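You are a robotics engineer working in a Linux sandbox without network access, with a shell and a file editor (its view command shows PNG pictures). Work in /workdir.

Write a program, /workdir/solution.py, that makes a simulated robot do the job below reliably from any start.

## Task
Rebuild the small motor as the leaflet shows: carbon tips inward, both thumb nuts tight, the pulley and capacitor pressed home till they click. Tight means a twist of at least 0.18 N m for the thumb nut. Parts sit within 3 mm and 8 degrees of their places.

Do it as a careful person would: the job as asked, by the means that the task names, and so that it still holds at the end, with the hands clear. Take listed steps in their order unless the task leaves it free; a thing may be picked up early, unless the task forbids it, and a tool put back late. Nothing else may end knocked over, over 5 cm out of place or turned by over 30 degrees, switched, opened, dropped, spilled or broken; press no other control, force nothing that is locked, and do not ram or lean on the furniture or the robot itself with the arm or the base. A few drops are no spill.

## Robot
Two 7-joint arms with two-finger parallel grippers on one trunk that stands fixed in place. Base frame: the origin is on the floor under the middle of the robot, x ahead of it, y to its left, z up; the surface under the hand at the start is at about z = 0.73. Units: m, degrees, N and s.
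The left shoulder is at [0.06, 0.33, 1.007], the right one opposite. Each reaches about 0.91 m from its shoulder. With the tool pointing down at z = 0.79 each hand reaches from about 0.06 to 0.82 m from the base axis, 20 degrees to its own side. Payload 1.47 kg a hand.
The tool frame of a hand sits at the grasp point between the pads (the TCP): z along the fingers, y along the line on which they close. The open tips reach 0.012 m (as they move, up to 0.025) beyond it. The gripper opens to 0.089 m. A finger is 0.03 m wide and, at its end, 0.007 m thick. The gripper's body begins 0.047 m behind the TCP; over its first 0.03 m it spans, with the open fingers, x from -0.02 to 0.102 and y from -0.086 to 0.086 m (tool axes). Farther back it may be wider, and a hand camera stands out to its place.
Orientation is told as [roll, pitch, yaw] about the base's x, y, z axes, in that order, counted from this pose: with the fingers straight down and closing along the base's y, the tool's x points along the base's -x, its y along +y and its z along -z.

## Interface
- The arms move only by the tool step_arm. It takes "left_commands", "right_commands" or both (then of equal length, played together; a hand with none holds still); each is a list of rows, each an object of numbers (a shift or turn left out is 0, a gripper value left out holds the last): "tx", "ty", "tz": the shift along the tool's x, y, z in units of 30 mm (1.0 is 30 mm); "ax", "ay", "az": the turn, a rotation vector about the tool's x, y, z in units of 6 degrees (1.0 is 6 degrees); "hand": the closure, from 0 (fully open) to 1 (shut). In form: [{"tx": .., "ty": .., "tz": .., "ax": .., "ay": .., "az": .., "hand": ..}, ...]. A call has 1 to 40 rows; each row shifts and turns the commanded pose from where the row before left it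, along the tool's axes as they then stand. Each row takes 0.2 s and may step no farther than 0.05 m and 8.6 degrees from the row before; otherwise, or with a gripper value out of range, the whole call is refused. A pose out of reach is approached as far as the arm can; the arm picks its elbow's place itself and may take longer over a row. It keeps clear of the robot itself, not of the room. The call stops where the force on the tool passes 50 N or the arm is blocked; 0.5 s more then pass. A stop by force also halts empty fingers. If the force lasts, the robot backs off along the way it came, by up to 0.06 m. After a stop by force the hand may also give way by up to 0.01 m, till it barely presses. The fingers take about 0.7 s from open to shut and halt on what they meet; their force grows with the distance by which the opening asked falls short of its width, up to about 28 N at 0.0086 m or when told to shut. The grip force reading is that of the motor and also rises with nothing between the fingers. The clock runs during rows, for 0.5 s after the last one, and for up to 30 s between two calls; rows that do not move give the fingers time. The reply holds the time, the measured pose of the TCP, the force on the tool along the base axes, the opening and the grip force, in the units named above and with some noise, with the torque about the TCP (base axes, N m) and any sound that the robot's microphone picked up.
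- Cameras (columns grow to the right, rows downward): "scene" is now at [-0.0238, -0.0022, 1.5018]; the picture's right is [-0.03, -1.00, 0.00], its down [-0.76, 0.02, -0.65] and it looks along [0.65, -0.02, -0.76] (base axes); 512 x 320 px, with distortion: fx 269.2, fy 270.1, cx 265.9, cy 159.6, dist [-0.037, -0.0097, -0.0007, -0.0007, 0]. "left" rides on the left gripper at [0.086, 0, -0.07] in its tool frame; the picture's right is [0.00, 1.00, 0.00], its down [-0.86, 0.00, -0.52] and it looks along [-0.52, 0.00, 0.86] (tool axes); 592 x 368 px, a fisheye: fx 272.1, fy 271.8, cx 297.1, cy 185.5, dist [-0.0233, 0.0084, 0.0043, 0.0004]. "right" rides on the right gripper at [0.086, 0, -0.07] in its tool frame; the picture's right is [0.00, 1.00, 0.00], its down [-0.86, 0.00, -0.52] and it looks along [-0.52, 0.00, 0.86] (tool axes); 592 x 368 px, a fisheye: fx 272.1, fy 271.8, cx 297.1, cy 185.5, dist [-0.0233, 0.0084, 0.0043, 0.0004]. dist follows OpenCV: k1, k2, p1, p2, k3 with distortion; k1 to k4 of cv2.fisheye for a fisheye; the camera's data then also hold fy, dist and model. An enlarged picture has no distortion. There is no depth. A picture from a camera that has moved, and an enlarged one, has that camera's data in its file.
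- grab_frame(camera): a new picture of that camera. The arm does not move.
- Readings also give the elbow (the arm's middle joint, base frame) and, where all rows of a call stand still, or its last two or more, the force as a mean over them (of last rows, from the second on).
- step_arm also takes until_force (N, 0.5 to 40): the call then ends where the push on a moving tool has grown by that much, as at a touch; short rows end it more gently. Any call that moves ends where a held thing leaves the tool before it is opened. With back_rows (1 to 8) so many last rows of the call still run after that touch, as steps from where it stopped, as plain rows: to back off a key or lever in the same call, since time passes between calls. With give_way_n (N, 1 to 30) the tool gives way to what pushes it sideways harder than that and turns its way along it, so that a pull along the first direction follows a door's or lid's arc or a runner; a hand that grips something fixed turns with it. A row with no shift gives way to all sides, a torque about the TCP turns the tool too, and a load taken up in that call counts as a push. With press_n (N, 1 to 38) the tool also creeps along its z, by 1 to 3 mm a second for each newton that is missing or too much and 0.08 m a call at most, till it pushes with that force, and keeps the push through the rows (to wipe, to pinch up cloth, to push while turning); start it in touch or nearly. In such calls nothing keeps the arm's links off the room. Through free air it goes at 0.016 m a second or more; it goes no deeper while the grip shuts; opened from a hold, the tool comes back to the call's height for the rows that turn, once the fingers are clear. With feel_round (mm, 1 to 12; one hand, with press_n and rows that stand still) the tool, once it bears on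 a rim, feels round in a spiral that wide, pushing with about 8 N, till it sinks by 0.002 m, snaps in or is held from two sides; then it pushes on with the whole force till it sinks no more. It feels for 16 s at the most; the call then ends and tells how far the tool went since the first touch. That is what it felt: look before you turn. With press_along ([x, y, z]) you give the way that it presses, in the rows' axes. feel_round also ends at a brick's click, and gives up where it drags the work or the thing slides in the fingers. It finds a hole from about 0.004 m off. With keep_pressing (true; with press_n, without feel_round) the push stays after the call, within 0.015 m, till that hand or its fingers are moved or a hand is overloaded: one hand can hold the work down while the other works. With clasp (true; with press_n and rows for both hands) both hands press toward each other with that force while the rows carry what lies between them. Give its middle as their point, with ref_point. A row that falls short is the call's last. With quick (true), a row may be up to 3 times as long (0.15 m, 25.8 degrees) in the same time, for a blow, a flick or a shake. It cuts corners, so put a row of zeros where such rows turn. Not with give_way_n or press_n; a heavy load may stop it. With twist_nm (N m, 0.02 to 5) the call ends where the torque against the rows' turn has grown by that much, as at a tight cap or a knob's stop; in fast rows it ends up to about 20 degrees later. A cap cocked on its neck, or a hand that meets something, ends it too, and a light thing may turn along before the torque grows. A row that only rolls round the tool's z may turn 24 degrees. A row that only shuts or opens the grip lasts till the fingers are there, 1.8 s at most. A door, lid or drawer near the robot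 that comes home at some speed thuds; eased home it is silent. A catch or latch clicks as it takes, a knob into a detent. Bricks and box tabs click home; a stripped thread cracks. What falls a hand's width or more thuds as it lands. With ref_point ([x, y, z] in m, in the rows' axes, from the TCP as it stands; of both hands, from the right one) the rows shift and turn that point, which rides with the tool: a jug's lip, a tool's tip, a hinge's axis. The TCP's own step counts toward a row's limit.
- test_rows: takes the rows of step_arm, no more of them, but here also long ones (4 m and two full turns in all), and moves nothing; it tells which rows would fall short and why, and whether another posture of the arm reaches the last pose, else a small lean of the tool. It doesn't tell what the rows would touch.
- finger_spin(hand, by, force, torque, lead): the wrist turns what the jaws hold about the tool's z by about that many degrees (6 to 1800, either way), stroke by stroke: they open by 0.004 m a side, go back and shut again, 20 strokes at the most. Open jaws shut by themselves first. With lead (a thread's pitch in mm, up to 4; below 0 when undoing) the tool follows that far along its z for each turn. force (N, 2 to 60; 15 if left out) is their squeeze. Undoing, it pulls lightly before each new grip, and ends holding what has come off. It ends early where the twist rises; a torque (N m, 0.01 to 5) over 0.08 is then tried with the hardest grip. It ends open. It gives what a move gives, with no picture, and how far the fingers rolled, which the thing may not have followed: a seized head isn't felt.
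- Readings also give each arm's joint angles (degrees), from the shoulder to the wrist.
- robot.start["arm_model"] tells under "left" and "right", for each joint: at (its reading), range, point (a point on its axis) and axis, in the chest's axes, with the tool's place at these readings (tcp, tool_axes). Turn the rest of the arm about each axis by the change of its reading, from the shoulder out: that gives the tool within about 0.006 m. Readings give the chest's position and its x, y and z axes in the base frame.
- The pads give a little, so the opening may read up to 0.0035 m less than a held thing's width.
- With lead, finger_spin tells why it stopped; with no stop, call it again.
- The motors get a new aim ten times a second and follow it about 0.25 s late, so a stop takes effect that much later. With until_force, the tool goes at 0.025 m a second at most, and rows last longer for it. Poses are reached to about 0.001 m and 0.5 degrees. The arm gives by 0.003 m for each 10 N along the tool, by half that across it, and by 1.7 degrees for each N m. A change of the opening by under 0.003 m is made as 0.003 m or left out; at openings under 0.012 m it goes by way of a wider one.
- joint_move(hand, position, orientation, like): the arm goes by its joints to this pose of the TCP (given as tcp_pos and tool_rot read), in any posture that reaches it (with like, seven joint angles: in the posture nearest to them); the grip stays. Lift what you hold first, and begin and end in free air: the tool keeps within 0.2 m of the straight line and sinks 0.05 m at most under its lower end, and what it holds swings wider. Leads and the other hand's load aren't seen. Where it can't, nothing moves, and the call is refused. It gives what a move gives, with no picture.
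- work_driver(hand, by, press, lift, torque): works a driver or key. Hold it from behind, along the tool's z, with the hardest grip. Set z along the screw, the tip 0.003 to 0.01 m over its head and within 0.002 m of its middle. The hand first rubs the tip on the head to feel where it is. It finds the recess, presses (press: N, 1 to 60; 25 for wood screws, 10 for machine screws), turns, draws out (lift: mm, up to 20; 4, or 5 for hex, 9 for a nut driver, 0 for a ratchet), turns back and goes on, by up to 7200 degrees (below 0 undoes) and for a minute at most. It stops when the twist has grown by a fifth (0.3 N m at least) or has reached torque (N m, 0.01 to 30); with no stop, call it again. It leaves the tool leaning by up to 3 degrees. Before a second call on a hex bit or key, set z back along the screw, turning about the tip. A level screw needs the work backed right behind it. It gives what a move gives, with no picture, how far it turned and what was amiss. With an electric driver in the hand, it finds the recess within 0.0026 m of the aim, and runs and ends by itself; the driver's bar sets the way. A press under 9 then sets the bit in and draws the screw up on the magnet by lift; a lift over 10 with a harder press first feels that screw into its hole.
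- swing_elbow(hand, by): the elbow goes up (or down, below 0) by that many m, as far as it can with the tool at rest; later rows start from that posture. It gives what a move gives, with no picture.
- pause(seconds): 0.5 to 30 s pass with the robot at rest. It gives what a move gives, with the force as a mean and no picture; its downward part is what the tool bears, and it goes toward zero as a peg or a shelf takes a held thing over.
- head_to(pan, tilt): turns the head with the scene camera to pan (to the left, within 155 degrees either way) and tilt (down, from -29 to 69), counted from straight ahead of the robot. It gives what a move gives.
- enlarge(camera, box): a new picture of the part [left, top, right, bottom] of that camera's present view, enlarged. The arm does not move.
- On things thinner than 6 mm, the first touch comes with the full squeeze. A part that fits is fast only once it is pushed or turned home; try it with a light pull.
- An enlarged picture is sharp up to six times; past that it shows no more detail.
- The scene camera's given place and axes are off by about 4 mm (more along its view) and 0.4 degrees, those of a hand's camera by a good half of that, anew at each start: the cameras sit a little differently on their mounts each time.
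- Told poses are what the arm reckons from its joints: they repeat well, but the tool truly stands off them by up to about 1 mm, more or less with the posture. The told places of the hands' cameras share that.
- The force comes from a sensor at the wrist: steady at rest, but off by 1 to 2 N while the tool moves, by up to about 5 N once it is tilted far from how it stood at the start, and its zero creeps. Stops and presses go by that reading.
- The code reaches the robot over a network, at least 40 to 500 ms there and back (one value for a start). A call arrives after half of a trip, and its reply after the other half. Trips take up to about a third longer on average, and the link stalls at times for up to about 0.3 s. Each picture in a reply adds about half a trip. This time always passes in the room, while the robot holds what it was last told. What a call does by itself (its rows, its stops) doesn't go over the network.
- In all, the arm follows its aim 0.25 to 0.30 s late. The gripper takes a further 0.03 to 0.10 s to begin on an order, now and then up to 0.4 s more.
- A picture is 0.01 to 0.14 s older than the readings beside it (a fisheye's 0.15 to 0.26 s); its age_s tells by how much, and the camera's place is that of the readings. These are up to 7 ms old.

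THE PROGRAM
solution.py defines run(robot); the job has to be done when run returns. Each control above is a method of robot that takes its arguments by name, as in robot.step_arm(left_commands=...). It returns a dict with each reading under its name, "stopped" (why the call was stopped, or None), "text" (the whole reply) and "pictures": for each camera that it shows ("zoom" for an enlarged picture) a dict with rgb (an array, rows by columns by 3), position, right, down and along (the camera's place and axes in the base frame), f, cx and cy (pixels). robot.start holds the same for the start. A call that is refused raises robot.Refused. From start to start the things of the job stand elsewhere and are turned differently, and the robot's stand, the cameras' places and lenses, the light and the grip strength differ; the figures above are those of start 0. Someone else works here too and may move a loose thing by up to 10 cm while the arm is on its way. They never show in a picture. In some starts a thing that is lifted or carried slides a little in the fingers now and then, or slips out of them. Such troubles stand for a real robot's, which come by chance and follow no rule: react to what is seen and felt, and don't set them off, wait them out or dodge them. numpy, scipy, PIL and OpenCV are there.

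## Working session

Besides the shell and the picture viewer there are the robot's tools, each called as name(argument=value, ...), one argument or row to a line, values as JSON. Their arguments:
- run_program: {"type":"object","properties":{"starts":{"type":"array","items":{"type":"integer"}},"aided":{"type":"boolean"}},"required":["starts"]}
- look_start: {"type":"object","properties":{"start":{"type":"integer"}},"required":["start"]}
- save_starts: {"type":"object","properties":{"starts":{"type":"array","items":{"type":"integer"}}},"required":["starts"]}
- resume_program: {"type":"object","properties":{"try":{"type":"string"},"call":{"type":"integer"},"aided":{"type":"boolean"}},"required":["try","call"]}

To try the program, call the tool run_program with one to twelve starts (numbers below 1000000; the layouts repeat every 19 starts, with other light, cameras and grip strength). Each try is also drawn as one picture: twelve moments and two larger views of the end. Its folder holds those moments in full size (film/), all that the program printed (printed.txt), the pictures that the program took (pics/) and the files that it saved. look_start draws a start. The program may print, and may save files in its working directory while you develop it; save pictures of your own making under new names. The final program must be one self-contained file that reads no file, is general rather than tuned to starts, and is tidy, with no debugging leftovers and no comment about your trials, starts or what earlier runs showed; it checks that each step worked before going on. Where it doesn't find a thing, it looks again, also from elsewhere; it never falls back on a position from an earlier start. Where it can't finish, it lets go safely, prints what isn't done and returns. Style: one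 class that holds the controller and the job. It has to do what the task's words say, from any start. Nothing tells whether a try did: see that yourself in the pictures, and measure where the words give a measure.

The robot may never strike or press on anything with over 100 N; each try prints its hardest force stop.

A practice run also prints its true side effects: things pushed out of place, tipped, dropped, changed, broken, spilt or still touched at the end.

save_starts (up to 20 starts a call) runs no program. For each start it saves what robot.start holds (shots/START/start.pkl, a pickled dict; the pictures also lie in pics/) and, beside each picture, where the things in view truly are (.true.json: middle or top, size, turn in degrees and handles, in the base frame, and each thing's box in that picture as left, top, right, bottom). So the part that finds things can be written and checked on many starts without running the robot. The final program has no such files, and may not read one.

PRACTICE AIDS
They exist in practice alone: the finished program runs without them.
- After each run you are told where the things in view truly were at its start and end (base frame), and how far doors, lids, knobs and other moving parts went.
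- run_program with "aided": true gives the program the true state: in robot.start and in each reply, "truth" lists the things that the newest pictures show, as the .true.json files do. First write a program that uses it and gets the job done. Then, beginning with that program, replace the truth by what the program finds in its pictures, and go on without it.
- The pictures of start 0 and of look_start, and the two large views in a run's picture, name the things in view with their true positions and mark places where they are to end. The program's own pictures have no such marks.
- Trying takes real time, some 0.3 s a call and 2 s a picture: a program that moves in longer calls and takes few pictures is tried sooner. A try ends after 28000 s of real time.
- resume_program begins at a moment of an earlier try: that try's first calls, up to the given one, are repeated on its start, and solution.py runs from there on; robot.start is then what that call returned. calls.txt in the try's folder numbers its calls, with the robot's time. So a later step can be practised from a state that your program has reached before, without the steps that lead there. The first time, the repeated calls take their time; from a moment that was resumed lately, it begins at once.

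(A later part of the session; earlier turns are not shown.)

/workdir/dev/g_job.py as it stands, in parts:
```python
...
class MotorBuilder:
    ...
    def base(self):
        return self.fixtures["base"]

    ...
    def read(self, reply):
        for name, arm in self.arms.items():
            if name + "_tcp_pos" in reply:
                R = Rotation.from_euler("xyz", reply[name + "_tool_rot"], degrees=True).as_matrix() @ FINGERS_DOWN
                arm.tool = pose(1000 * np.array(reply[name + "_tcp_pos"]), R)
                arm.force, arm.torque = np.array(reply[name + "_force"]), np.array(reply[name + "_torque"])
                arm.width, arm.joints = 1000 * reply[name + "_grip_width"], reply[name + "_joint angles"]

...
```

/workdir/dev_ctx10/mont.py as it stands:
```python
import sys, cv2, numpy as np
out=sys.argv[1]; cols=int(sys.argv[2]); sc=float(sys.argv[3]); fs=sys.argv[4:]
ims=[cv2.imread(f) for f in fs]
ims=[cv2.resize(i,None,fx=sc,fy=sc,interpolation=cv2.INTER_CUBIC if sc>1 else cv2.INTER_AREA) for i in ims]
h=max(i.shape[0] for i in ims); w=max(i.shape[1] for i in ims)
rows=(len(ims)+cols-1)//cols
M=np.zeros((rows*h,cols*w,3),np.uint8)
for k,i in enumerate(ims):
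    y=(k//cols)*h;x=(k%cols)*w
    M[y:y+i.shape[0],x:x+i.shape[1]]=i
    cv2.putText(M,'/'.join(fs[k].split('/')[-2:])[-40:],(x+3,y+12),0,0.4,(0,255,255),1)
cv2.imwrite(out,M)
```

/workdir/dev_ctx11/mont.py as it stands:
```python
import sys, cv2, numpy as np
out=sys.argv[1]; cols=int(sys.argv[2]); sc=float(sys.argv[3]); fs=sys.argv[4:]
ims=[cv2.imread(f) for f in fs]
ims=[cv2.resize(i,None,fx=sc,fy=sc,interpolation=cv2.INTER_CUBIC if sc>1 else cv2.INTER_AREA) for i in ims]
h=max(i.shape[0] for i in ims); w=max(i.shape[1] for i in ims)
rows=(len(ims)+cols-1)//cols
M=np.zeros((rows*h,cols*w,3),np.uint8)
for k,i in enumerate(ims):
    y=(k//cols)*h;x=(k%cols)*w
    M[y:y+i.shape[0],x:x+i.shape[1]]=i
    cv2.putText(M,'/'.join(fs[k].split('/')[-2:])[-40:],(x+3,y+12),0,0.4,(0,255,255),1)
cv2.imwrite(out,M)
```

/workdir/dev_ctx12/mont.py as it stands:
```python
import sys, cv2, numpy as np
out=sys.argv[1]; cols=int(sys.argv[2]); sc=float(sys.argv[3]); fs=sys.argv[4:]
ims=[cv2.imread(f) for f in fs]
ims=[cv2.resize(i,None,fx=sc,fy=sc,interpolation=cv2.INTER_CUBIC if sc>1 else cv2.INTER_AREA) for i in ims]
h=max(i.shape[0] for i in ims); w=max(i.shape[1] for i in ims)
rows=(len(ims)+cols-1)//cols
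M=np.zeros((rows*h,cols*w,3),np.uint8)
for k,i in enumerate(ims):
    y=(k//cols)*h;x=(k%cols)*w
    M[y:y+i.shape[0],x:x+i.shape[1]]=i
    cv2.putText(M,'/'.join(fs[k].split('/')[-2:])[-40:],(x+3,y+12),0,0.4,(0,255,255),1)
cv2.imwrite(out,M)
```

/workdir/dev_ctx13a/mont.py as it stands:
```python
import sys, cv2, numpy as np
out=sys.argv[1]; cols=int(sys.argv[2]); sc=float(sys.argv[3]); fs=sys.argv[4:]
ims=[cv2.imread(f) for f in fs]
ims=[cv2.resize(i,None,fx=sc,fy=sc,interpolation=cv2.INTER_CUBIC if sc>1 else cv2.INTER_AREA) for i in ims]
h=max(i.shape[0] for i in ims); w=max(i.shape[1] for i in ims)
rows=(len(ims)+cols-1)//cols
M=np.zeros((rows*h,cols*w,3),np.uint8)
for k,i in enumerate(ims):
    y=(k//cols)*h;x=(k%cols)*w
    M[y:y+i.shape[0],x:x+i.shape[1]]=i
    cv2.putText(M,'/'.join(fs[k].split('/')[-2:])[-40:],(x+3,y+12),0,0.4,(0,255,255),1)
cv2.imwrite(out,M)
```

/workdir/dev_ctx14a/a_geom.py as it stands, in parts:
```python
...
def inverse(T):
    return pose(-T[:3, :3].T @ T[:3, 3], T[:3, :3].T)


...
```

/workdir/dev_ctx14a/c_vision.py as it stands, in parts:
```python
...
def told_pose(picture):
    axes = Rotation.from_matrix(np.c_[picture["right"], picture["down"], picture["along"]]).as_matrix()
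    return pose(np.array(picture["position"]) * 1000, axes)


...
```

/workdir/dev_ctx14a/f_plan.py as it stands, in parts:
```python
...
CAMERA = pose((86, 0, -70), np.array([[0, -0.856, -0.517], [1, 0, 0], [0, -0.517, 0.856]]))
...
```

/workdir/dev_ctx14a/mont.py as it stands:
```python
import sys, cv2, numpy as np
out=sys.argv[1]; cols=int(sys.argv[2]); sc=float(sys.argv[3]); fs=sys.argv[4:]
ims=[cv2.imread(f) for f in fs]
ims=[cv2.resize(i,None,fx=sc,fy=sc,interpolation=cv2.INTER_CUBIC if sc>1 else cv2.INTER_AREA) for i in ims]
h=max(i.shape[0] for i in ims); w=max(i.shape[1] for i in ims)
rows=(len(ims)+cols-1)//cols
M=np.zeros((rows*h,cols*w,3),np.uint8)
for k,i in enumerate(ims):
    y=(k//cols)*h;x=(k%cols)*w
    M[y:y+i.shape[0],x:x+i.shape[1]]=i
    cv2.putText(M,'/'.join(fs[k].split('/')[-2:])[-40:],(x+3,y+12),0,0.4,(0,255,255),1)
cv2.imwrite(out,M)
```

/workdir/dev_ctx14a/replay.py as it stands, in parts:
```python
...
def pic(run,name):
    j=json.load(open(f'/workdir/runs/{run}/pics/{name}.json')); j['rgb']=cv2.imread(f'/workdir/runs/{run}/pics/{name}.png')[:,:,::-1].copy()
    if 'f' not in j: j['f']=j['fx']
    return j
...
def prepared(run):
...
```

```bash
cd /workdir; python - <<'E'
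L=[l.split() for l in open('runs/040_start225/calls.txt')]
prev=0;out=[]
for l in L:
    n,t,c=int(l[0]),float(l[1]),l[3]
    out.append((n,c,t-prev)); prev=t
# print compactly
s='';i=0
while i<len(out):
    n,c,d=out[i]
    if c=='enlarge':
        j=i
        while j<len(out) and out[j][1]=='enlarge': j+=1
        s+=f' [E{n}x{j-i}]' + ('\n' if j-i>2 else ''); i=j; continue
    s+=f' {"" if c=="step_arm" else c[0].upper()}{d:.1f}'; i+=1
print(s)
E
```

```text
 8.7 2.4 8.8 2.7 J2.0 H1.2 [E7x1] 6.5 [E9x1] 5.9 [E11x1] 4.3 [E13x1] 6.1 [E15x1] 4.1 [E17x1] 9.3 5.0 [E20x1] 5.9 [E22x1] 4.3 [E24x1] 6.1 [E26x1] 4.1 [E28x1] 9.1 J1.6 [E31x6]
 34.6 [E38x1] 6.1 [E40x1] 1.7 2.5 1.1 1.2 5.8 [E46x6]
 9.6 [E53x1] 6.3 [E55x1] 1.7 2.5 1.1 4.9 [E60x2] 1.3 5.7 1.2 1.1 1.1 1.8 1.1 2.6 [E70x1] 3.7 [E72x1] 7.7 [E74x1] 12.4 2.9 J2.3 J1.4 2.2 [E80x1] 2.8 2.5 1.2 1.8 2.6 J1.4 [E87x6]
 15.9 [E94x1] 16.4 [E96x1] 1.7 2.7 1.2 6.7 4.0 0.9 1.2 2.1 4.9 [E106x1] 13.3 [E108x1] 1.9 2.5 1.1 6.6 4.1 1.1 2.1 5.8 [E117x1] 13.9 [E119x1] 1.8 2.7 1.1 7.0 4.4 J2.2 J3.3 1.8 [E128x2] 4.2 1.2 1.1 1.1 7.2 1.0 1.1 2.3 [E138x1] 10.3 [E140x1] 8.7 [E142x1] 1.7 2.6 1.1 6.1 [E147x2] 1.3 5.0 1.1 1.1 1.2 2.5 1.3 [E156x1] 1.3 1.2 2.4 1.3 [E161x1] 1.4 1.1 1.1 2.3 1.2 2.3 [E168x1] 4.0 2.3 J3.2 J1.8 1.6 [E174x1] 6.7 [E176x1] 7.7 [E178x1] 1.7 2.5 1.2 5.4 [E183x2] 1.4 4.9 1.2 1.1 1.1 2.9 1.1 2.4 [E193x1] 3.5 [E195x1] 12.0 [E197x1] 5.6 [E199x1] 2.4 2.5 1.1 4.1 [E204x2] 1.3 1.2 1.1 1.2 6.9 0.9 1.2 2.3 [E214x1] 3.3 [E216x1] 9.3 J2.1 5.4 [E220x1] 6.8 [E222x1] 2.6 2.5 1.6 4.3 [E227x2] 1.3 1.1 7.0 0.9 1.1 2.4 [E235x1] 5.8 4.2 [E238x1] 10.9 [E240x1] 1.8 1.1 2.7 1.2 8.8 2.2 [E247x2] 1.5 1.1 1.1 5.6 0.9 1.2 1.9 [E256x1] 9.4 J1.8 5.2 [E260x1] 7.0 [E262x1] 3.1 2.7 1.4 3.7 [E267x2] 3.2 5.0 1.1 1.2 5.5 1.1 1.6 [E276x1] 7.0 4.6 J3.2 J2.9 1.5 [E282x1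] 8.1 [E284x1] 2.5 2.5 1.1 6.9 [E289x2] 1.3 1.6 1.1 4.7 1.1 1.5 2.0 [E298x1] 9.0 5.0 [E301x1] 6.3 [E303x1] 2.1 2.5 1.1 8.0 [E308x2] 1.9 1.6 1.1 1.1 1.2 2.6 1.5 [E317x1] 1.3 1.1 1.2 4.7 1.0 1.3 2.2 [E325x1] 7.3 J5.7 3.1 [E329x1] 8.8 [E331x1] 2.0 2.5 1.1 4.3 [E336x2] 1.5 1.2 4.7 1.0 1.1 1.8 [E344x1] 7.9 [E346x1] 9.4 [E348x1] 2.0 2.5 1.1 7.1 [E353x2] 3.4 1.7 1.2 3.5 1.0 1.1 1.7 [E362x1] 7.6 J1.4 5.2 [E366x1] 5.6 [E368x1] 1.8 2.6 1.1 2.1 5.1 J1.4 [E375x6]
 9.3 [E382x1] 6.9 7.4 [E385x1] 1.9 2.5 1.2 3.9 [E390x2] 1.3 1.7 1.2 2.5 1.1 1.6 [E398x1] 8.0 [E400x1] 6.4 [E402x1] 1.9 2.5 1.4 3.2 3.9 J1.8 [E409x6]
 8.2 [E416x1] 6.6 6.6 [E419x1] 2.1 2.5 1.4 1.1 6.6 [E425x6]
 7.2 3.8 J2.4 J2.4 1.6 [E436x1] 5.6 [E438x1] 2.1 2.5 1.2 1.1 4.2 J1.6 [E445x6]
 6.8 [E452x1] 6.4 [E454x1] 5.8 6.5 [E457x1] 1.9 1.2 2.5 1.1 1.4 6.5 [E464x6]
 8.4 [E471x1] 8.9 [E473x1] 6.1 6.4 [E476x1] 1.9 2.5 1.4 1.3 6.4 [E482x6]
 9.5 [E489x1] 6.0 [E491x1] 2.0 2.6 1.1 1.2 5.3 J1.8 [E498x6]
 8.3 [E505x1] 5.0 [E507x1] 1.7 2.3 1.4 1.1 6.2 [E513x6]
 8.9 [E520x1] 6.4 [E522x1] 5.0 [E524x1] 1.7 2.6 1.1 1.2 5.3 [E530x6]
 7.7 [E537x1] 9.3 [E539x1] 2.2 2.3 1.2 1.1 7.4 [E545x6]
 7.8 [E552x1] 13.0 [E554x1] 1.6 3.1 2.1 7.5 [E559x2] 1.8 1.7 1.1 3.0 0.9 1.5 1.6 [E568x1] 5.0 [E570x1] 6.5 J1.9 5.6 [E574x1] 8.0 [E576x1] 1.8 2.5 1.2 4.0 [E581x2] 1.4 1.1 3.7 1.2 1.5 [E588x1] 3.5 [E590x1] 6.6 [E592x1] 6.0 [E594x1] 2.3 2.5 1.1 3.9 [E599x2] 1.3 1.6 1.1 2.7 F62.5 1.2 1.1 F60.8 1.1 1.1 F71.1 1.4 1.6 7.1 J3.6 3.5 [E617x1] 6.4 [E619x1] 2.2 2.5 1.2 3.8 [E624x2] 2.4 1.5 1.2 1.1 2.6 F62.8 1.2 1.1 F60.9 1.1 1.1 F35.0 0.9 1.6 6.5 3.8 [E642x1] 6.4 [E644x1] 2.0 2.6 1.3 5.1 [E649x2] 1.4 6.1 1.1 1.2 1.1 2.8 2.8 1.5 2.6 8.2 J2.1 3.5 [E663x1] 6.5 [E665x1] 2.2 2.5 1.1 4.5 [E670x2] 1.4 1.1 1.1 1.2 3.1 2.7 2.8 1.1 0.9 1.0 0.9 1.0 0.9 0.9 0.9 1.0 1.7 [E689x1] 3.2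 1.2 1.1 2.9 2.8 2.7 1.0 0.9 0.9 1.0 0.9 0.9 1.0 0.9 0.9 1.8 [E706x1] 2.6 1.1 1.1 3.0 3.3 2.7 0.9 1.0 0.9 1.0 0.9 0.9 1.0 0.9 0.9 1.9 [E723x1] 2.3 1.2 1.1 3.1 2.8 1.3 1.1 0.9 0.9 1.0 0.9 0.9 1.0 0.9 0.9 2.0 [E740x1] 2.2 1.2 1.1 3.1 2.8 2.8 1.0 0.9 0.9 1.0 0.9 0.9 1.0 0.9 0.9 2.4 [E757x1] 2.3 1.1 1.1 3.0 2.7 2.8 0.9 0.9 1.0 1.0 0.9 1.0 0.9 0.9 1.0 2.1 [E774x1] 2.3 1.1 1.2 3.1 2.7 2.8 0.9 1.0 0.9 0.9 1.0 0.9 0.9 1.0 0.9 2.0 [E791x1] 2.9 1.2 1.1 3.2 2.7 2.7 1.1 0.9 1.0 0.9 0.9 1.0 0.9 0.9 1.0 2.1 6.3 3.9 1.2 2.5 2.7 J1.5 [E814x6]
 10.6 [E821x1] 5.7 [E823x1] 1.9 2.6 1.1 5.0 [E828x2] 1.3 1.1 3.6 2.8 1.9 1.6 4.5
```

```bash
cd /workdir; ls runs/040_start225/pics | grep png | sort -n | tail -32 | tr '\n' ' '; cat /tmp/mont.py
```

```text
646_zoom.png 651_zoom.png 652_zoom.png 671_zoom.png 673_zoom.png 678_zoom.png 679_zoom.png 698_zoom.png 700_zoom.png 705_zoom.png 706_zoom.png 719_zoom.png 721_zoom.png 726_zoom.png 727_zoom.png 746_zoom.png 763_zoom.png 780_zoom.png 797_zoom.png 814_zoom.png 832_zoom.png 849_zoom.png 872_zoom.png 873_zoom.png 874_zoom.png 875_zoom.png 876_zoom.png 877_zoom.png 879_zoom.png 881_zoom.png 887_zoom.png 888_zoom.png import sys,glob,cv2,numpy as np
run=sys.argv[1]; ims=[]
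for a in sys.argv[2:]:
    for f in sorted(glob.glob(f'/workdir/runs/{run}/pics/{a}*.png')):
        im=cv2.imread(f); s=440/max(im.shape[:2]); im=cv2.resize(im,None,fx=s,fy=s); c=np.zeros((440,440,3),'u1'); c[:im.shape[0],:im.shape[1]]=im
        cv2.putText(c,f.split('/')[-1][:-4],(4,18),0,0.6,(0,255,255),2); ims.append(c)
while len(ims)%4: ims.append(np.zeros((440,440,3),'u1'))
cv2.imwrite('/tmp/m.png',np.vstack([np.hstack(ims[i:i+4]) for i in range(0,len(ims),4)]))
```

```bash
cd /workdir; python /tmp/mont.py 040_start225 719_ 721_ 726_ 727_ 746_ 763_ 814_ 849_ 879_ 881_ 887_ 888_ && python - <<'E'
exec(open('/workdir/dev/replay.py').read())
b=prepared('040_start225')
for n in (721,726,727,746,763,780,797,814,832,849,881,887,888):
    p=pic('040_start225',f'{n}_zoom'); T=told_pose(p)@inverse(CAMERA); print(n,T[:3,3],'along',T[:3,2],'closing',T[:3,1])
print(b.base.T)
E
```

```text
721 [ 565.3  -364.    801.76] along [ 0.    0.12 -0.99] closing [ 0.84 -0.54 -0.07]
726 [536.84  32.19 928.89] along [-0. -0. -1.] closing [ 0.7  -0.71 -0.  ]
727 [536.74  32.08 928.9 ] along [-0. -0. -1.] closing [ 0.7  -0.71 -0.  ]
746 [556.14  48.9  898.59] along [ 0.    0.01 -1.  ] closing [ 0.7  -0.71 -0.01]
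763 [544.56  40.58 894.74] along [ 0.2   0.22 -0.95] closing [ 0.71 -0.71 -0.01]
780 [542.15  39.64 896.71] along [ 0.2   0.22 -0.95] closing [ 0.71 -0.7  -0.01]
797 [542.08  40.72 931.34] along [ 0.23  0.22 -0.95] closing [ 0.72 -0.7   0.01]
814 [539.11  34.57 911.75] along [ 0.26  0.28 -0.92] closing [ 0.72 -0.7  -0.01]
832 [540.82  34.5  916.15] along [ 0.16  0.18 -0.97] closing [ 0.72 -0.7  -0.02]
849 [539.59  32.92 913.18] along [ 0.16  0.19 -0.97] closing [ 0.71 -0.7  -0.02]
881 [ 561.46 -452.16  796.47] along [-0. -0. -1.] closing [-0.18 -0.98  0.  ]
887 [531.25  41.02 925.89] along [-0. -0. -1.] closing [ 0.26 -0.97  0.  ]
888 [531.26  41.01 925.89] along [-0. -0. -1.] closing [ 0.26 -0.97  0.  ]
[[ -0.     1.     0.   555.58]
 [ -1.    -0.     0.    48.43]
 [  0.    -0.     1.   744.  ]
 [  0.     0.     0.     1.  ]]
```

View /tmp/m.png

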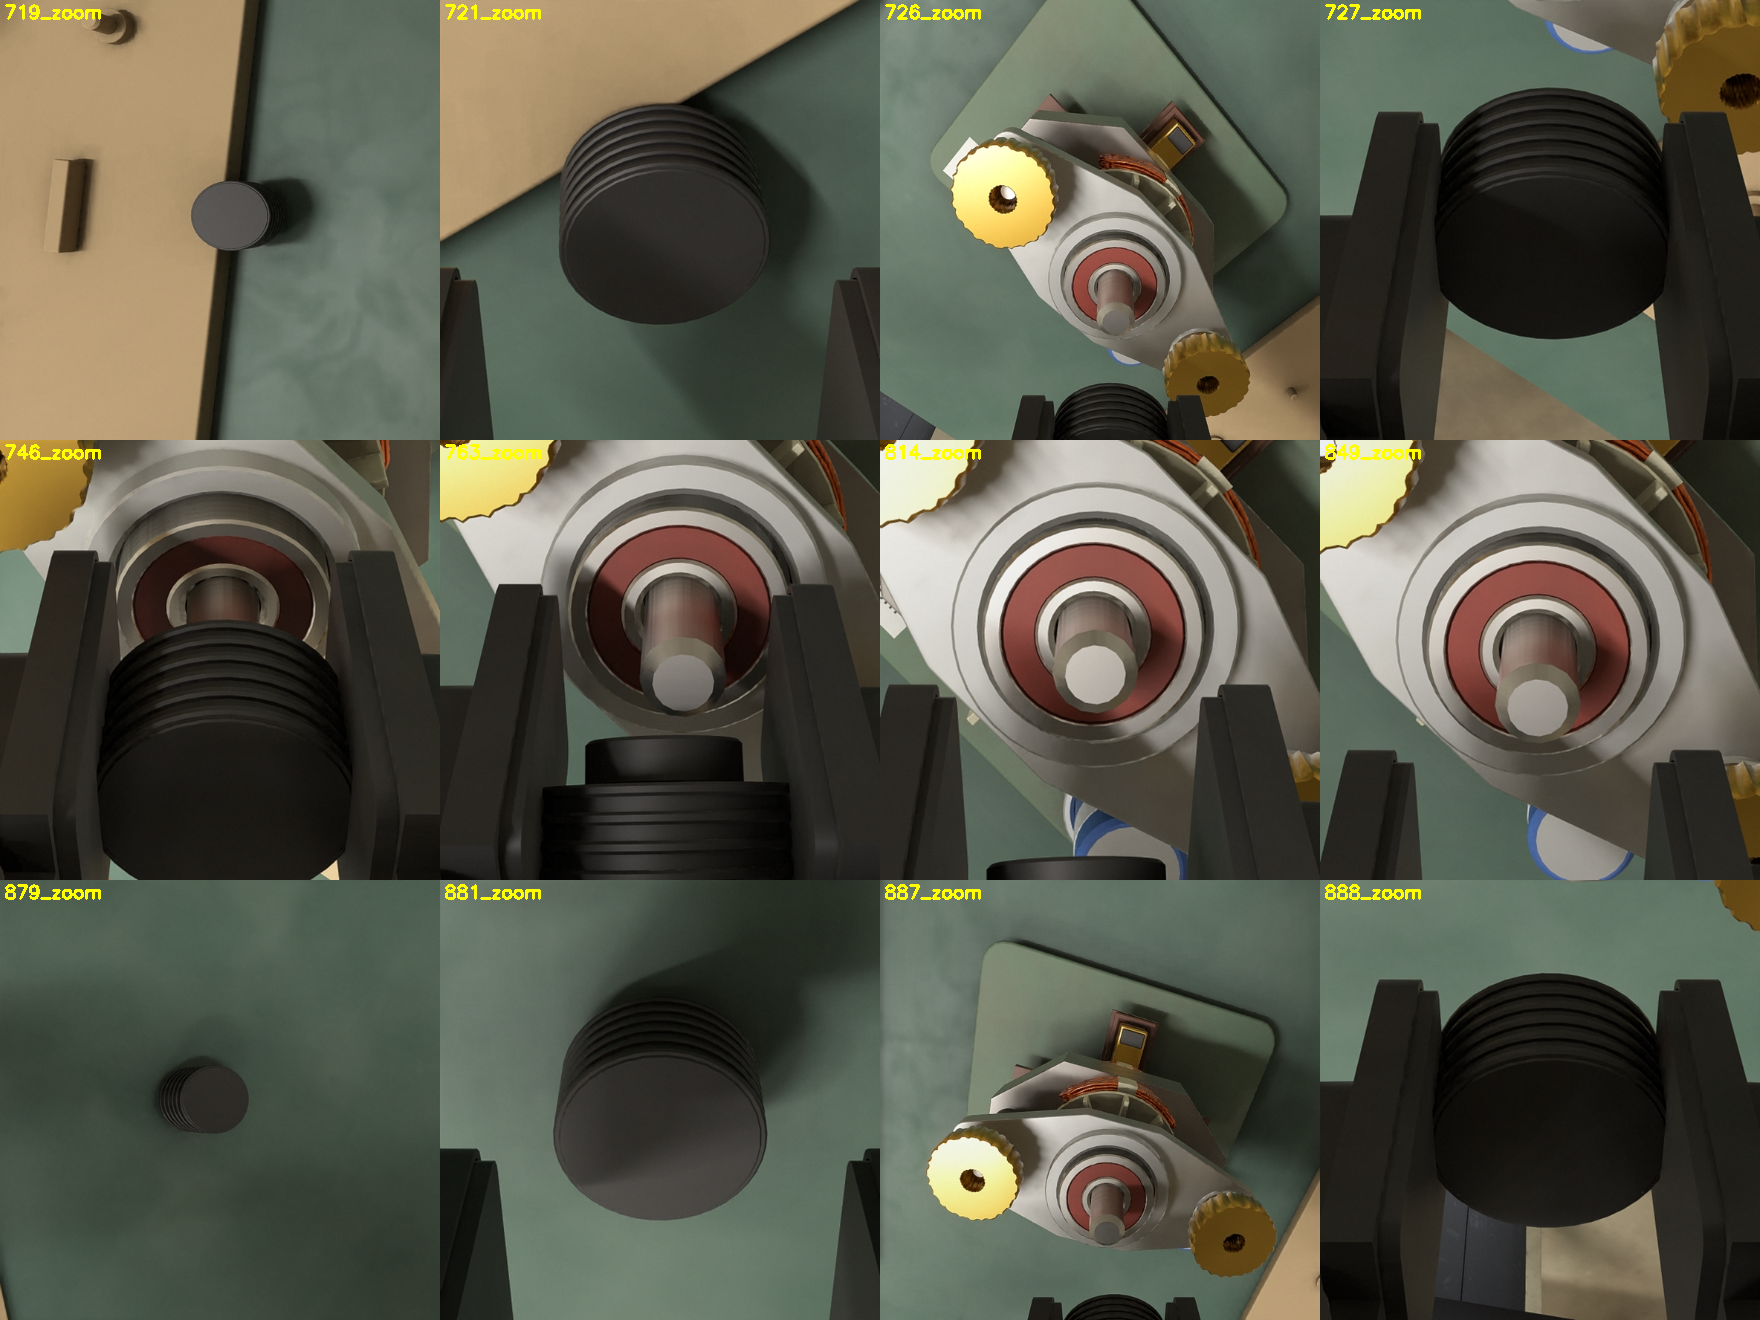

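```bash
cd /workdir; grep -n "STUDS\s*=\|STUD_TOP\s*=\|CLIP\s*=" dev/*.py; grep -n "press_n" runs/039_start21[1-4]/printed.txt | head; tail -22 runs/039_start211/printed.txt | cut -c1-260
```

```text
dev/d_parts.py:5:STUDS = ((-40, 0), (40, 0))
dev/d_parts.py:6:STUD_TOP = 124.6
dev/d_parts.py:9:CLIP = (56, -42)
[409] the left hand was stopped: stopped in row 5 (left hand): the held thing left the tool; the commanded pose is now the measured one
[475] joint_move was refused: it found no way there; nothing moved
built 19 t 1459.4 calls 513 cpu 303
```

```bash
cd /workdir; cat dev/z_dev.py | cut -c1-220 | head -150; cat dev/mk.py
```

```text
# ======== dev only
import pickle, time, traceback, sys, base64, zlib
_LOG = open("log.txt", "w")
_N = [0, 0.0, 0]; _TF = open("truth.pkl", "wb")
def L(*a):
    _LOG.write("[%d %.0f] " % (_N[0], _N[1]) + " ".join(str(np.round(x, 2)) if isinstance(x, (np.ndarray, float, np.floating)) else str(x) for x in a) + "\n"); _LOG.flush()
np.set_printoptions(suppress=True, linewidth=200)
def _pd(T):
    return "%s z%s yaw%.1f" % (np.round(T[:3, 3], 1), np.round(T[:3, 2], 3), np.degrees(np.arctan2(T[1, 0], T[0, 0])))
def _slim(o):
    if isinstance(o, SimpleNamespace):
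        if hasattr(o, "planes"): return ("SHAPE", [k for k, v in SHAPES.items() if v is o][0])
        return SimpleNamespace(**{k: (v.astype(np.uint8) if k == "rgb" else {} if k == "cache" else _slim(v)) for k, v in vars(o).items()})
    if isinstance(o, dict): return {k: _slim(v) for k, v in o.items()}
    if isinstance(o, list): return [_slim(v) for v in o]
    return o
def _fat(o):
    if isinstance(o, tuple) and len(o) == 2 and isinstance(o[0], str) and o[0] == "SHAPE": return SHAPES[o[1]]
    if isinstance(o, SimpleNamespace): return SimpleNamespace(**{k: v.astype(np.float32) if k == "rgb" else _fat(v) for k, v in vars(o).items()})
    if isinstance(o, dict): return {k: _fat(v) for k, v in o.items()}
    if isinstance(o, list): return [_fat(v) for v in o]
    return o
def _state(b): return _slim({k: v for k, v in vars(b).items() if k != "robot"})
_call = MotorBuilder.call
def call(self, control, **a):
    try: r = _call(self, control, **a)
    except _RuntimeError: _N[0] += 1; raise
    _N[0] += 1; _N[1] = r.get("t", _N[1])
    if r.get("truth"): _TR[0] = r["truth"]; pickle.dump((_N[0], r["truth"]), _TF); _TF.flush()
    if control == "enlarge": return r
    h = a.get("hand") or ("left" if "left_commands" in a else "right" if "right_commands" in a else None)
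    arm = self.arms.get(h); extra = {k: v for k, v in a.items() if "commands" not in k and k != "hand"}
    snd = [l for l in r["text"].split("\n") if not l.startswith(("left_", "right_", "t:", "chest", "head", "truth")) and "joints allow" not in l]
    if control == "finger_spin": snd.append(str(r.get("fingers rolled")))
    if arm is None: L(control, extra, snd)
    else: L(" ", control[:6], h[0], len(a.get(h + "_commands", [])), extra or "", np.round(arm.tool[:3, 3], 1), "F", np.round(arm.force, 1), "M", arm.torque, "w%.1f" % arm.width, np.round(arm.joints).astype(int) if twist
    return r
MotorBuilder.call = call
_drive = MotorBuilder.drive
def drive(self, arm, poses, **o):
    r = _drive(self, arm, poses, **o); d = difference(arm.tool, poses[-1])
    if norm(d[:3]) > 0.9 or norm(d[3:]) > 0.006: L("     off", np.round(d[:3], 1), np.round(np.degrees(d[3:]), 1))
    return r
MotorBuilder.drive = drive
_zoom = MotorBuilder.zoom
def zoom(self, camera, box, mount):
    v = _zoom(self, camera, box, mount); v.n = _N[0]
    st = _state(self); st.pop("head", None)
    pickle.dump((_slim(v), st, sys._getframe(2).f_code.co_name, camera), open("v%03d.pkl" % v.n, "wb")); L("  view", camera, np.round(box), sys._getframe(2).f_code.co_name)
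    return v
MotorBuilder.zoom = zoom
_sharp = sharp_fit
def sharp_fit(shape, T, view, *a, **k):
    f = _sharp(shape, T, view, *a, **k); who = sys._getframe(1).f_code.co_name
    if who not in ("locate_resting", "<listcomp>", "<lambda>", "follow_up", "calibrate_hand", "calibrate_head"):
        d = difference(f.T, T); L("    fit", who, [k for k, v in SHAPES.items() if v is shape][0], "sup%.2f sc%.2f" % (f.support, f.score), _pd(f.T), "d", np.round(d[:3], 1), np.round(np.degrees(d[3:]), 1))
    return f
def _wrap(name, after):
    f = getattr(MotorBuilder, name)
    def g(self, *a, **k):
        t0 = time.process_time(); r = f(self, *a, **k); after(self, r, time.process_time() - t0, *a); return r
    setattr(MotorBuilder, name, g)
def _gd(o):
    t = o.tool; return "yaw%.0f lean%.0f roll%.0f c%.1f l%.1f" % (np.degrees(np.arctan2(t[1, 1], t[0, 1])) - 90, np.degrees(np.arcsin(t[2, 0])), np.degrees(np.arcsin(t[2, 1])), o.cost, o.lift)
def _md(m): return "%s %s" % (np.round(m[:3, 3], 2), np.round(rotvec(m[:3, :3]), 2))
_wrap("plan", lambda s, r, t, part, *a: r[2] is None or L("    plan", part.kind, "%.1f" % r[0], r[1].hand, "w", r[1].hold.width, np.round(r[1].hold.T[:3, 3]), _gd(r[1]), "|", _gd(r[2]), "" if getattr(r[2], "final", 0) el
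_wrap("note", lambda s, r, t, part, *a: L("    note", part.kind, "sc%.2f" % part.score, np.round(middle_of(part), 1), "z%s" % np.round(part.T[:3, 2], 2), _tr(part)))
_wrap("calibrate_hand", lambda s, r, t, arm: L("MOUNT", arm.name, _md(arm.mount), "base", _pd(s.base.T)))
_wrap("calibrate_head", lambda s, r, t, v: L("MOUNT head", _md(s.head_mount), *[k + " " + _pd(f.T) for k, f in s.fixtures.items()]))
_wrap("find_parts", lambda s, r, t, *a: L("PARTS %.0fs" % t, *["%s %.2f %s up%.1f;" % (p.kind, p.score, np.round(middle_of(p)).astype(int), p.T[2, 2]) for p in s.loose if p.kind in a[1]]))
_TR = [[]]
_NM = {'ball bearing':'bearing','brush plate':'plate','brush holder':'holder','spacer sleeve':'sleeve','small stator':'stator','wound rotor':'rotor','cooling fan':'fan','bearing bracket':'bracket','thumb nut':'nut'}
def _tr(part):
    c = [t for t in _TR[0] if _NM.get(t["name"], t["name"]) == part.kind and "centre" in t]
    if not c: return ""
    t = min(c, key=lambda t: norm(1000 * np.array(t["centre"]) - middle_of(part)))
    return "ERR%s tilt %.1f/%s" % (np.round(middle_of(part) - 1000 * np.array(t["centre"]), 1), angle_between(part.T[:3, 2], Z), t.get("tilt"))
def _sight(s, r, t, arm):
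    p = arm.load; c = pose(p.shape.middle); d = difference(p.grip @ c, p.taken @ c); L("    sight", p.kind, np.round(d[:3], 1), np.round(np.degrees(d[3:]), 1), _tr(p))
_wrap("sight", _sight)
def _glimpse(s, arm):
    px = raw_pixel(s.lenses["scene"], s.head.T, middle_of(arm.load)); c = np.clip(px - (48, 26), 0, (416, 260)); s.zoom("scene", (*c, *(c + (96, 60))), s.head_mount)
_wrap("sight", lambda s, r, t, arm: GLIMPSE and _glimpse(s, arm))
GLIMPSE = False
_held = fit_held
def fit_held(*a):
    f = _held(*a); L("    held sup%.2f sc%.2f" % (f.support, f.score)); return f
_wrap("lower", lambda s, r, t, arm, seat, place, end, free: L("    SHORT %.1f gate %.1f end %.1f dF" % (r, place.gates[0], end), np.round(arm.force - free, 1)))
_wrap("free_spots", lambda s, r, t, *a: L("    spots", *[np.round(p) for p in r]))
_sits = sits_at
def sits_at(shape, T, view):
    r = _sits(shape, T, view); L("    SITS", r, len(view), _tr(SimpleNamespace(kind=[k for k, v in SHAPES.items() if v is shape][0], T=T, shape=shape))); return r
_locate = locate
def locate(*a):
    f = _locate(*a); f and (f.score < 0.9) and L("    locate sc%.2f sup%.2f" % (f.score, f.support)); return f
_follow = follow_up
def follow_up(*a):
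    f = _follow(*a); (f.score < 0.9) and L("    follow sc%.2f sup%.2f" % (f.score, f.support)); return f
def _guard(name):
    f = getattr(MotorBuilder, name)
    def g(self, *a):
        k = len(self.built)
        if name != "prepare":
            L("==== STEP", k, KINDS[k], "call", _N[0], name if name != "fit" else "")
            self._recover = name == "recover"
            pickle.dump((_N[0], _state(self)), open("state%02d%s.pkl" % (k, "_%d" % _N[0] if self.setbacks else ""), "wb"))
            if k >= UNTIL: raise KeyboardInterrupt
        try: return f(self, *a)
        except RuntimeError: raise
        except Exception: L("!!!! ERROR", traceback.format_exc()); print(traceback.format_exc()[-500:]); raise
    setattr(MotorBuilder, name, g)
for _name in ("fit", "recover", "prepare"): _guard(_name)
SABOTAGE = []
_come = MotorBuilder.come_over
def come_over(self, arm, leave, place):
    if arm.load.kind in SABOTAGE:
        SABOTAGE.remove(arm.load.kind); s = np.random.default_rng(int(arm.aim[0, 3] * 10)).uniform(0, 0.85)
        goal = self.raised(arm, pose(arm.aim[:3, 3] * (1 - s) + leave.tool[:3, 3] * s, arm.aim[:3, :3])[None])[0]
        self.travel(arm, within_reach(arm.shoulder, goal)); o = arm.opening; self.grip(arm, o + 20); self.grip(arm, o)
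        raise RuntimeError("test drop at %.2f" % s)
    return _come(self, arm, leave, place)
MotorBuilder.come_over = come_over
_RuntimeError = RuntimeError
class RuntimeError(_RuntimeError):
    def __init__(self, m): super().__init__(m); L("!!!! SETBACK", m); print("[%d] %s" % (_N[0], m))
def run(robot):
    b = MotorBuilder(robot)
    try:
        if STATES:
            here = np.r_[b.arms["left"].tool[:3, 3], b.arms["right"].tool[:3, 3]]
            sts = [pickle.loads(zlib.decompress(base64.b64decode(s))) for s in STATES]
            n, st = min(sts, key=lambda s: norm(here - np.r_[s[1]["arms"]["left"].tool[:3, 3], s[1]["arms"]["right"].tool[:3, 3]]))
            vars(b).update(_fat(st)); b.read(robot.start); _N[0] = n; b.prepared = True; b.casts = {c: b.casts.get(c, np.array([-0.16, -0.17, 4.55])) for c in ("scene", "left", "right")}
            if st.get("_recover"): b.recover()
        if "experiment" in globals(): experiment(b)
        else: b.run()
    except KeyboardInterrupt: pass
    except Exception: L(traceback.format_exc()); print(traceback.format_exc()[-600:])
    pickle.dump((_N[0], _state(b)), open("state_end.pkl", "wb"))
    print("built", len(b.built), "t", _N[1], "calls", _N[0], "cpu %.0f" % time.process_time())
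# usage: mk.py final | mk.py dev UNTIL [state.pkl ...] [exp.py]
import sys,zlib,base64
D='/workdir/dev/'
head='"""Rebuilds the small motor as its leaflet shows. Lengths are in mm and angles in degrees, unless said otherwise."""\n'
s=head+'\n\n'.join(open(D+f+'.py').read() for f in 'a_geom b_shapes c_vision d_parts e_find f_plan g_job'.split())
if sys.argv[1]=='dev':
    s+=open(D+'z_dev.py').read()+'UNTIL=%s\nSTATES=%r\n'%(sys.argv[2],[base64.b64encode(zlib.compress(open(f,'rb').read())).decode() for f in sys.argv[3:] if f.endswith('.pkl')])
    for f in sys.argv[3:]:
        if f.endswith('.py'): s+=open(f).read()
compile(s,'s','exec'); open('/workdir/solution.py','w').write(s); print(len(s.split('\n')),'lines')
```

```bash
cd /workdir; for s in 211 212 213; do f=$(ls runs/039_start$s/log.txt); echo == $s; grep -A7 -B3 "press_n" $f | cut -c1-330 | tail -26; done
```

```text
== 211
[485 1402]   step_a l 12 {'until_force': 6} [505.1  80.2 785.1] F [ 0.1  1.5 -0.8] M [ 0.03 -0.07 -0.04] w24.8  stopped in row 10 (left hand): FORCE
[485 1402]      off [0.4 0.4 7.6] [0.3 0.1 0. ]
[485 1402]     SHORT 5.6 gate 9.0 end -2.0 dF [0.  0.4 1.2]
[486 1405]   step_a l 10 {'press_n': 30, 'press_along': [0.5015107371594575, 2.7755575615628914e-17, 0.8651514205697045]} [505.3  79.8 774.7] F [-12.    8.7  31.2] M [0.53 0.15 0.18] w24.8  heard: snap
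[486 1405]      off [  0.2  -0.4 -10.4] [ 0.4 -0.3  0.4]
[487 1407]   step_a l 1  [505.2  79.8 774.9] F [ 0.1  0.9 -1.6] M [ 0.03 -0.03 -0.02] w35.6 
[488 1409]   step_a l 9  [505.1  81.6 916.2] F [ 0.   1.1 -1.5] M [ 0.01 -0.04 -0.04] w35.6 
[488 1409]      off [ -0.2   1.8 -14.9] [-0.6  0.4 -0.5]
[488 1409] ==== STEP 18 pulley call 488 
[488 1409]     plan pulley 1.7 left w 30 [ 5.  0. 32.] yaw-185 lean-14 roll1 c0.8 l0.0 | yaw-225 lean-15 roll0 c0.3 l0.0 
[488 1409]     plan pulley 1.7 left w 30 [ 5.  0. 32.] yaw-185 lean-14 roll1 c0.8 l0.0 | yaw-225 lean-15 roll0 c0.3 l0.0 
--
[508 1448]   step_a l 12 {'until_force': 6} [552.9 151.7 902.2] F [-0.2  0.7  5.6] M [-0.08 -0.06  0.03] w27.2 
[508 1448]      off [ 0.6 -0.8  3.4] [-0.3 -0.1  0.4]
[508 1448]     SHORT 1.4 gate 16.5 end -2.0 dF [-0.3  0.5  5.4]
[509 1450]   step_a l 10 {'press_n': 30, 'press_along': [0.2766134292797591, -0.0008474461185942199, 0.9609809012551521]} [554.7 150.9 895.5] F [-7.6  3.  29.3] M [0.11 0.06 0.04] w27.2  heard: snap
[509 1450]      off [ 2.4 -1.6 -3.3] [-0.3 -0.6  0.5]
[510 1452]   step_a l 1  [554.6 150.9 895.6] F [0.  0.3 0.5] M [-0.04 -0.02  0.02] w40.3 
[511 1454]   step_a l 4  [553.  152.6 912.4] F [-0.2  0.2  0.4] M [-0.01 -0.02 -0.01] w40.3 
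[511 1454]      off [ -1.7   1.7 -17.1] [0.  0.6 0. ]
[512 1458]   step_a l 17  [ 331.9  580.7 1012.4] F [-0.3  0.4  0. ] M [-0.02 -0.04  0.01] w40.3 
[512 1458]      off [1.9 0.7 2.4] [ 0.3  0.1 -0.5]
[513 1459]   joint_ l 0 {'position': [0.33, 0.58, 1.01], 'orientation': [0.0, 0.0, -137.2025981617658], 'like': [-42.797401838234194, -20.916955297478445, 0.0, 129.88914046739387, 0.0, 71.02781483008457, 0.0]} [ 330.6  580.4 1009.7] F [-0.4  0.5  0.2] M [-0.05 -0.05  0.01] w40.3 
== 212
[453 1506]   step_a l 12 {'until_force': 6} [ 598.3 -105.4  783.3] F [ 0.4 -0.3 -0.6] M [0.04 0.04 0.01] w24.4  stopped in row 7 (left hand): FORCE
[453 1506]      off [-0.8 -0.1 10.6] [-0.2  0.3  0. ]
[453 1506]     SHORT 8.6 gate 9.0 end -2.0 dF [0.5 0.  0.1]
[454 1509]   step_a l 10 {'press_n': 30, 'press_along': [0.29404032523230406, 0.005004497655807536, 0.9557799130241723]} [ 598.5 -105.5  779.7] F [-18.9  14.2  29.4] M [ 0.34 -0.04  0.25] w24.4 
[454 1509]      off [ 0.2 -0.1 -3.6] [-0.  -0.9  0.5]
[455 1512]   step_a l 10 {'press_n': 38, 'press_along': [0.30901699437494745, 0.004979697520957331, 0.9510434794477454]} [ 598.6 -105.4  774.2] F [-23.   17.2  38.3] M [0.54 0.25 0.23] w24.4  heard: snap
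[455 1512]      off [ 0.1  0.1 -5.5] [ 0.1  0.2 -0.2]
[456 1514]   step_a l 1  [ 598.6 -105.3  774.3] F [ 0.3 -0.6 -0.1] M [0.08 0.04 0.02] w35.6 
[457 1517]   step_a l 9  [ 600.3 -105.2  904.1] F [ 0.  -0.6 -0.4] M [ 0.09 -0.02  0.02] w35.6 
[457 1517]      off [  1.7   0.2 -26.1] [ 0.1  0.6 -0.5]
[457 1517] ==== STEP 18 pulley call 457 
[457 1517]     plan pulley 4.6 right w 30 [-17.   0.  24.] yaw-192 lean15 roll0 c1.2 l0.0 | yaw-45 lean-75 roll-0 c3.2 l0.0 
[457 1517]     plan pulley 4.6 right w 30 [-17.   0.  24.] yaw-192 lean15 roll0 c1.2 l0.0 | yaw-45 lean-75 roll-0 c3.2 l0.0 
--
[479 1574]   step_a r 12 {'until_force': 6} [641.5 -35.9 893.4] F [0.8 1.8 3.8] M [-0.13 -0.03 -0.32] w28.0 [  25   55   35   83 -102  103  -49]
[479 1574]      off [0.  0.5 3. ] [-0.4  0.   0.4]
[479 1574]     SHORT 1.0 gate 16.5 end -2.0 dF [-0.6  0.3  4.2]
[480 1577]   step_a r 10 {'press_n': 30, 'press_along': [0.9811012404732021, -0.006647630044033037, 0.19338088053562671]} [642.8 -36.5 889.1] F [-6.  -1.6 29.5] M [-0.53 -0.2  -0.39] w28.3 [  26   56   34   81 -102  104  -47] heard: snap
[480 1577]      off [ 1.3 -0.1 -1.3] [-0.7 -1.7 -0.3]
[481 1579]   step_a r 1  [642.8 -36.9 889.4] F [1.3 0.6 0.7] M [-0.08 -0.03 -0.28] w40.0 [  26   56   34   81 -102  104  -47]
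[482 1582]   step_a r 7  [644.6 -37.3 978.1] F [ 0.9  1.9 -0.7] M [-0.14 -0.06 -0.29] w40.0 
[482 1582]      off [  1.8  -0.8 -21.2] [0.5 2.  0.4]
[483 1590]   step_a r 39  [ 331.1 -581.6 1010.4] F [0.1 0.  0.5] M [-0.02  0.    0.  ] w40.0 
[483 1590]      off [ 1.1 -1.6  0.4] [-0.1  0.1  0.1]
== 213
[426 1292]   step_a r 12 {'until_force': 6} [ 505.2 -119.6  783.6] F [-0.2  1.3  1.5] M [-0.18 -0.01 -0.06] w24.4  stopped in row 9 (right hand): FORCE
[426 1292]      off [-0.1 -0.1  7.9] [ 0.2 -0.2  0.2]
[426 1292]     SHORT 5.9 gate 9.0 end -2.0 dF [ 0.  -0.2  0.8]
[427 1294]   step_a r 10 {'press_n': 30, 'press_along': [0.5030199466302352, -0.003016882060581899, 0.8642695364958481]} [ 505.5 -119.8  776.8] F [-11.8  -3.8  31.8] M [0.08 0.07 0.05] w24.8  heard: snap
[427 1294]      off [ 0.3 -0.2 -6.8] [ 0.6 -0.6  0.3]
[428 1296]   step_a r 1  [ 505.4 -119.9  777.1] F [-0.4  1.4  0.8] M [-0.25 -0.02 -0.09] w35.6 
[429 1298]   step_a r 9  [ 507.  -118.   917.5] F [0.1 1.3 0.2] M [-0.19  0.01 -0.04] w35.6 
[429 1298]      off [  1.5   1.8 -13.7] [-0.7  0.8 -0.3]
[429 1298] ==== STEP 18 pulley call 429 
[429 1298]     plan pulley 0.9 right w 30 [-5.  0. 32.] yaw-255 lean14 roll1 c0.2 l0.0 | yaw-135 lean15 roll0 c0.1 l0.0 
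[429 1298]     plan pulley 0.9 right w 30 [-5.  0. 32.] yaw-255 lean14 roll1 c0.2 l0.0 | yaw-135 lean15 roll0 c0.1 l0.0 
--
[444 1332]   step_a r 12 {'until_force': 6} [558.2 -47.5 903.6] F [-0.3  0.9  5. ] M [-0.26  0.03 -0.04] w27.6 
[444 1332]      off [0.8 0.3 3.8] [-0.   0.1  0.2]
[444 1332]     SHORT 1.8 gate 16.5 end -2.0 dF [-0.3  0.1  4.7]
[445 1335]   step_a r 10 {'press_n': 30, 'press_along': [-0.2742240169007249, -0.000847268284451063, 0.9616654671408753]} [559.9 -45.6 896.4] F [-7.9 -3.5 30. ] M [-0.26  0.27 -0.01] w27.2  heard: snap
[445 1335]      off [ 2.5  2.2 -3.4] [ 0.3 -0.7  0.3]
[446 1336]   step_a r 1  [559.7 -45.9 896.6] F [-0.4  0.8  1.3] M [-0.19 -0.02 -0.04] w40.4 
[447 1338]   step_a r 4  [557.5 -47.1 910.7] F [-0.3  1.1  0.7] M [-0.2  -0.04 -0.04] w40.4 
[447 1338]      off [ -2.4  -1.5 -19. ] [-0.   0.7  0. ]
[448 1342]   step_a r 17  [ 329.4 -580.3 1012.9] F [-0.2  1.   0. ] M [-0.17 -0.04 -0.01] w40.4 
[448 1342]      off [-0.6 -0.3  2.9] [-0.3  0.1 -0.2]
```

```bash
cd /workdir; for f in runs/0[23]*/log.txt; do n=$(grep -c "'press_n': 38" $f); m=$(grep -c "'press_n': 30" $f); [ $m -gt 2 -o $n -gt 0 ] && echo $f $m $n; done; echo; cat runs/0[23]*/log.txt | grep -c "'press_n': 30"
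```

```text
runs/035_start1037/log.txt 3 0
runs/039_start212/log.txt 2 1

95
```

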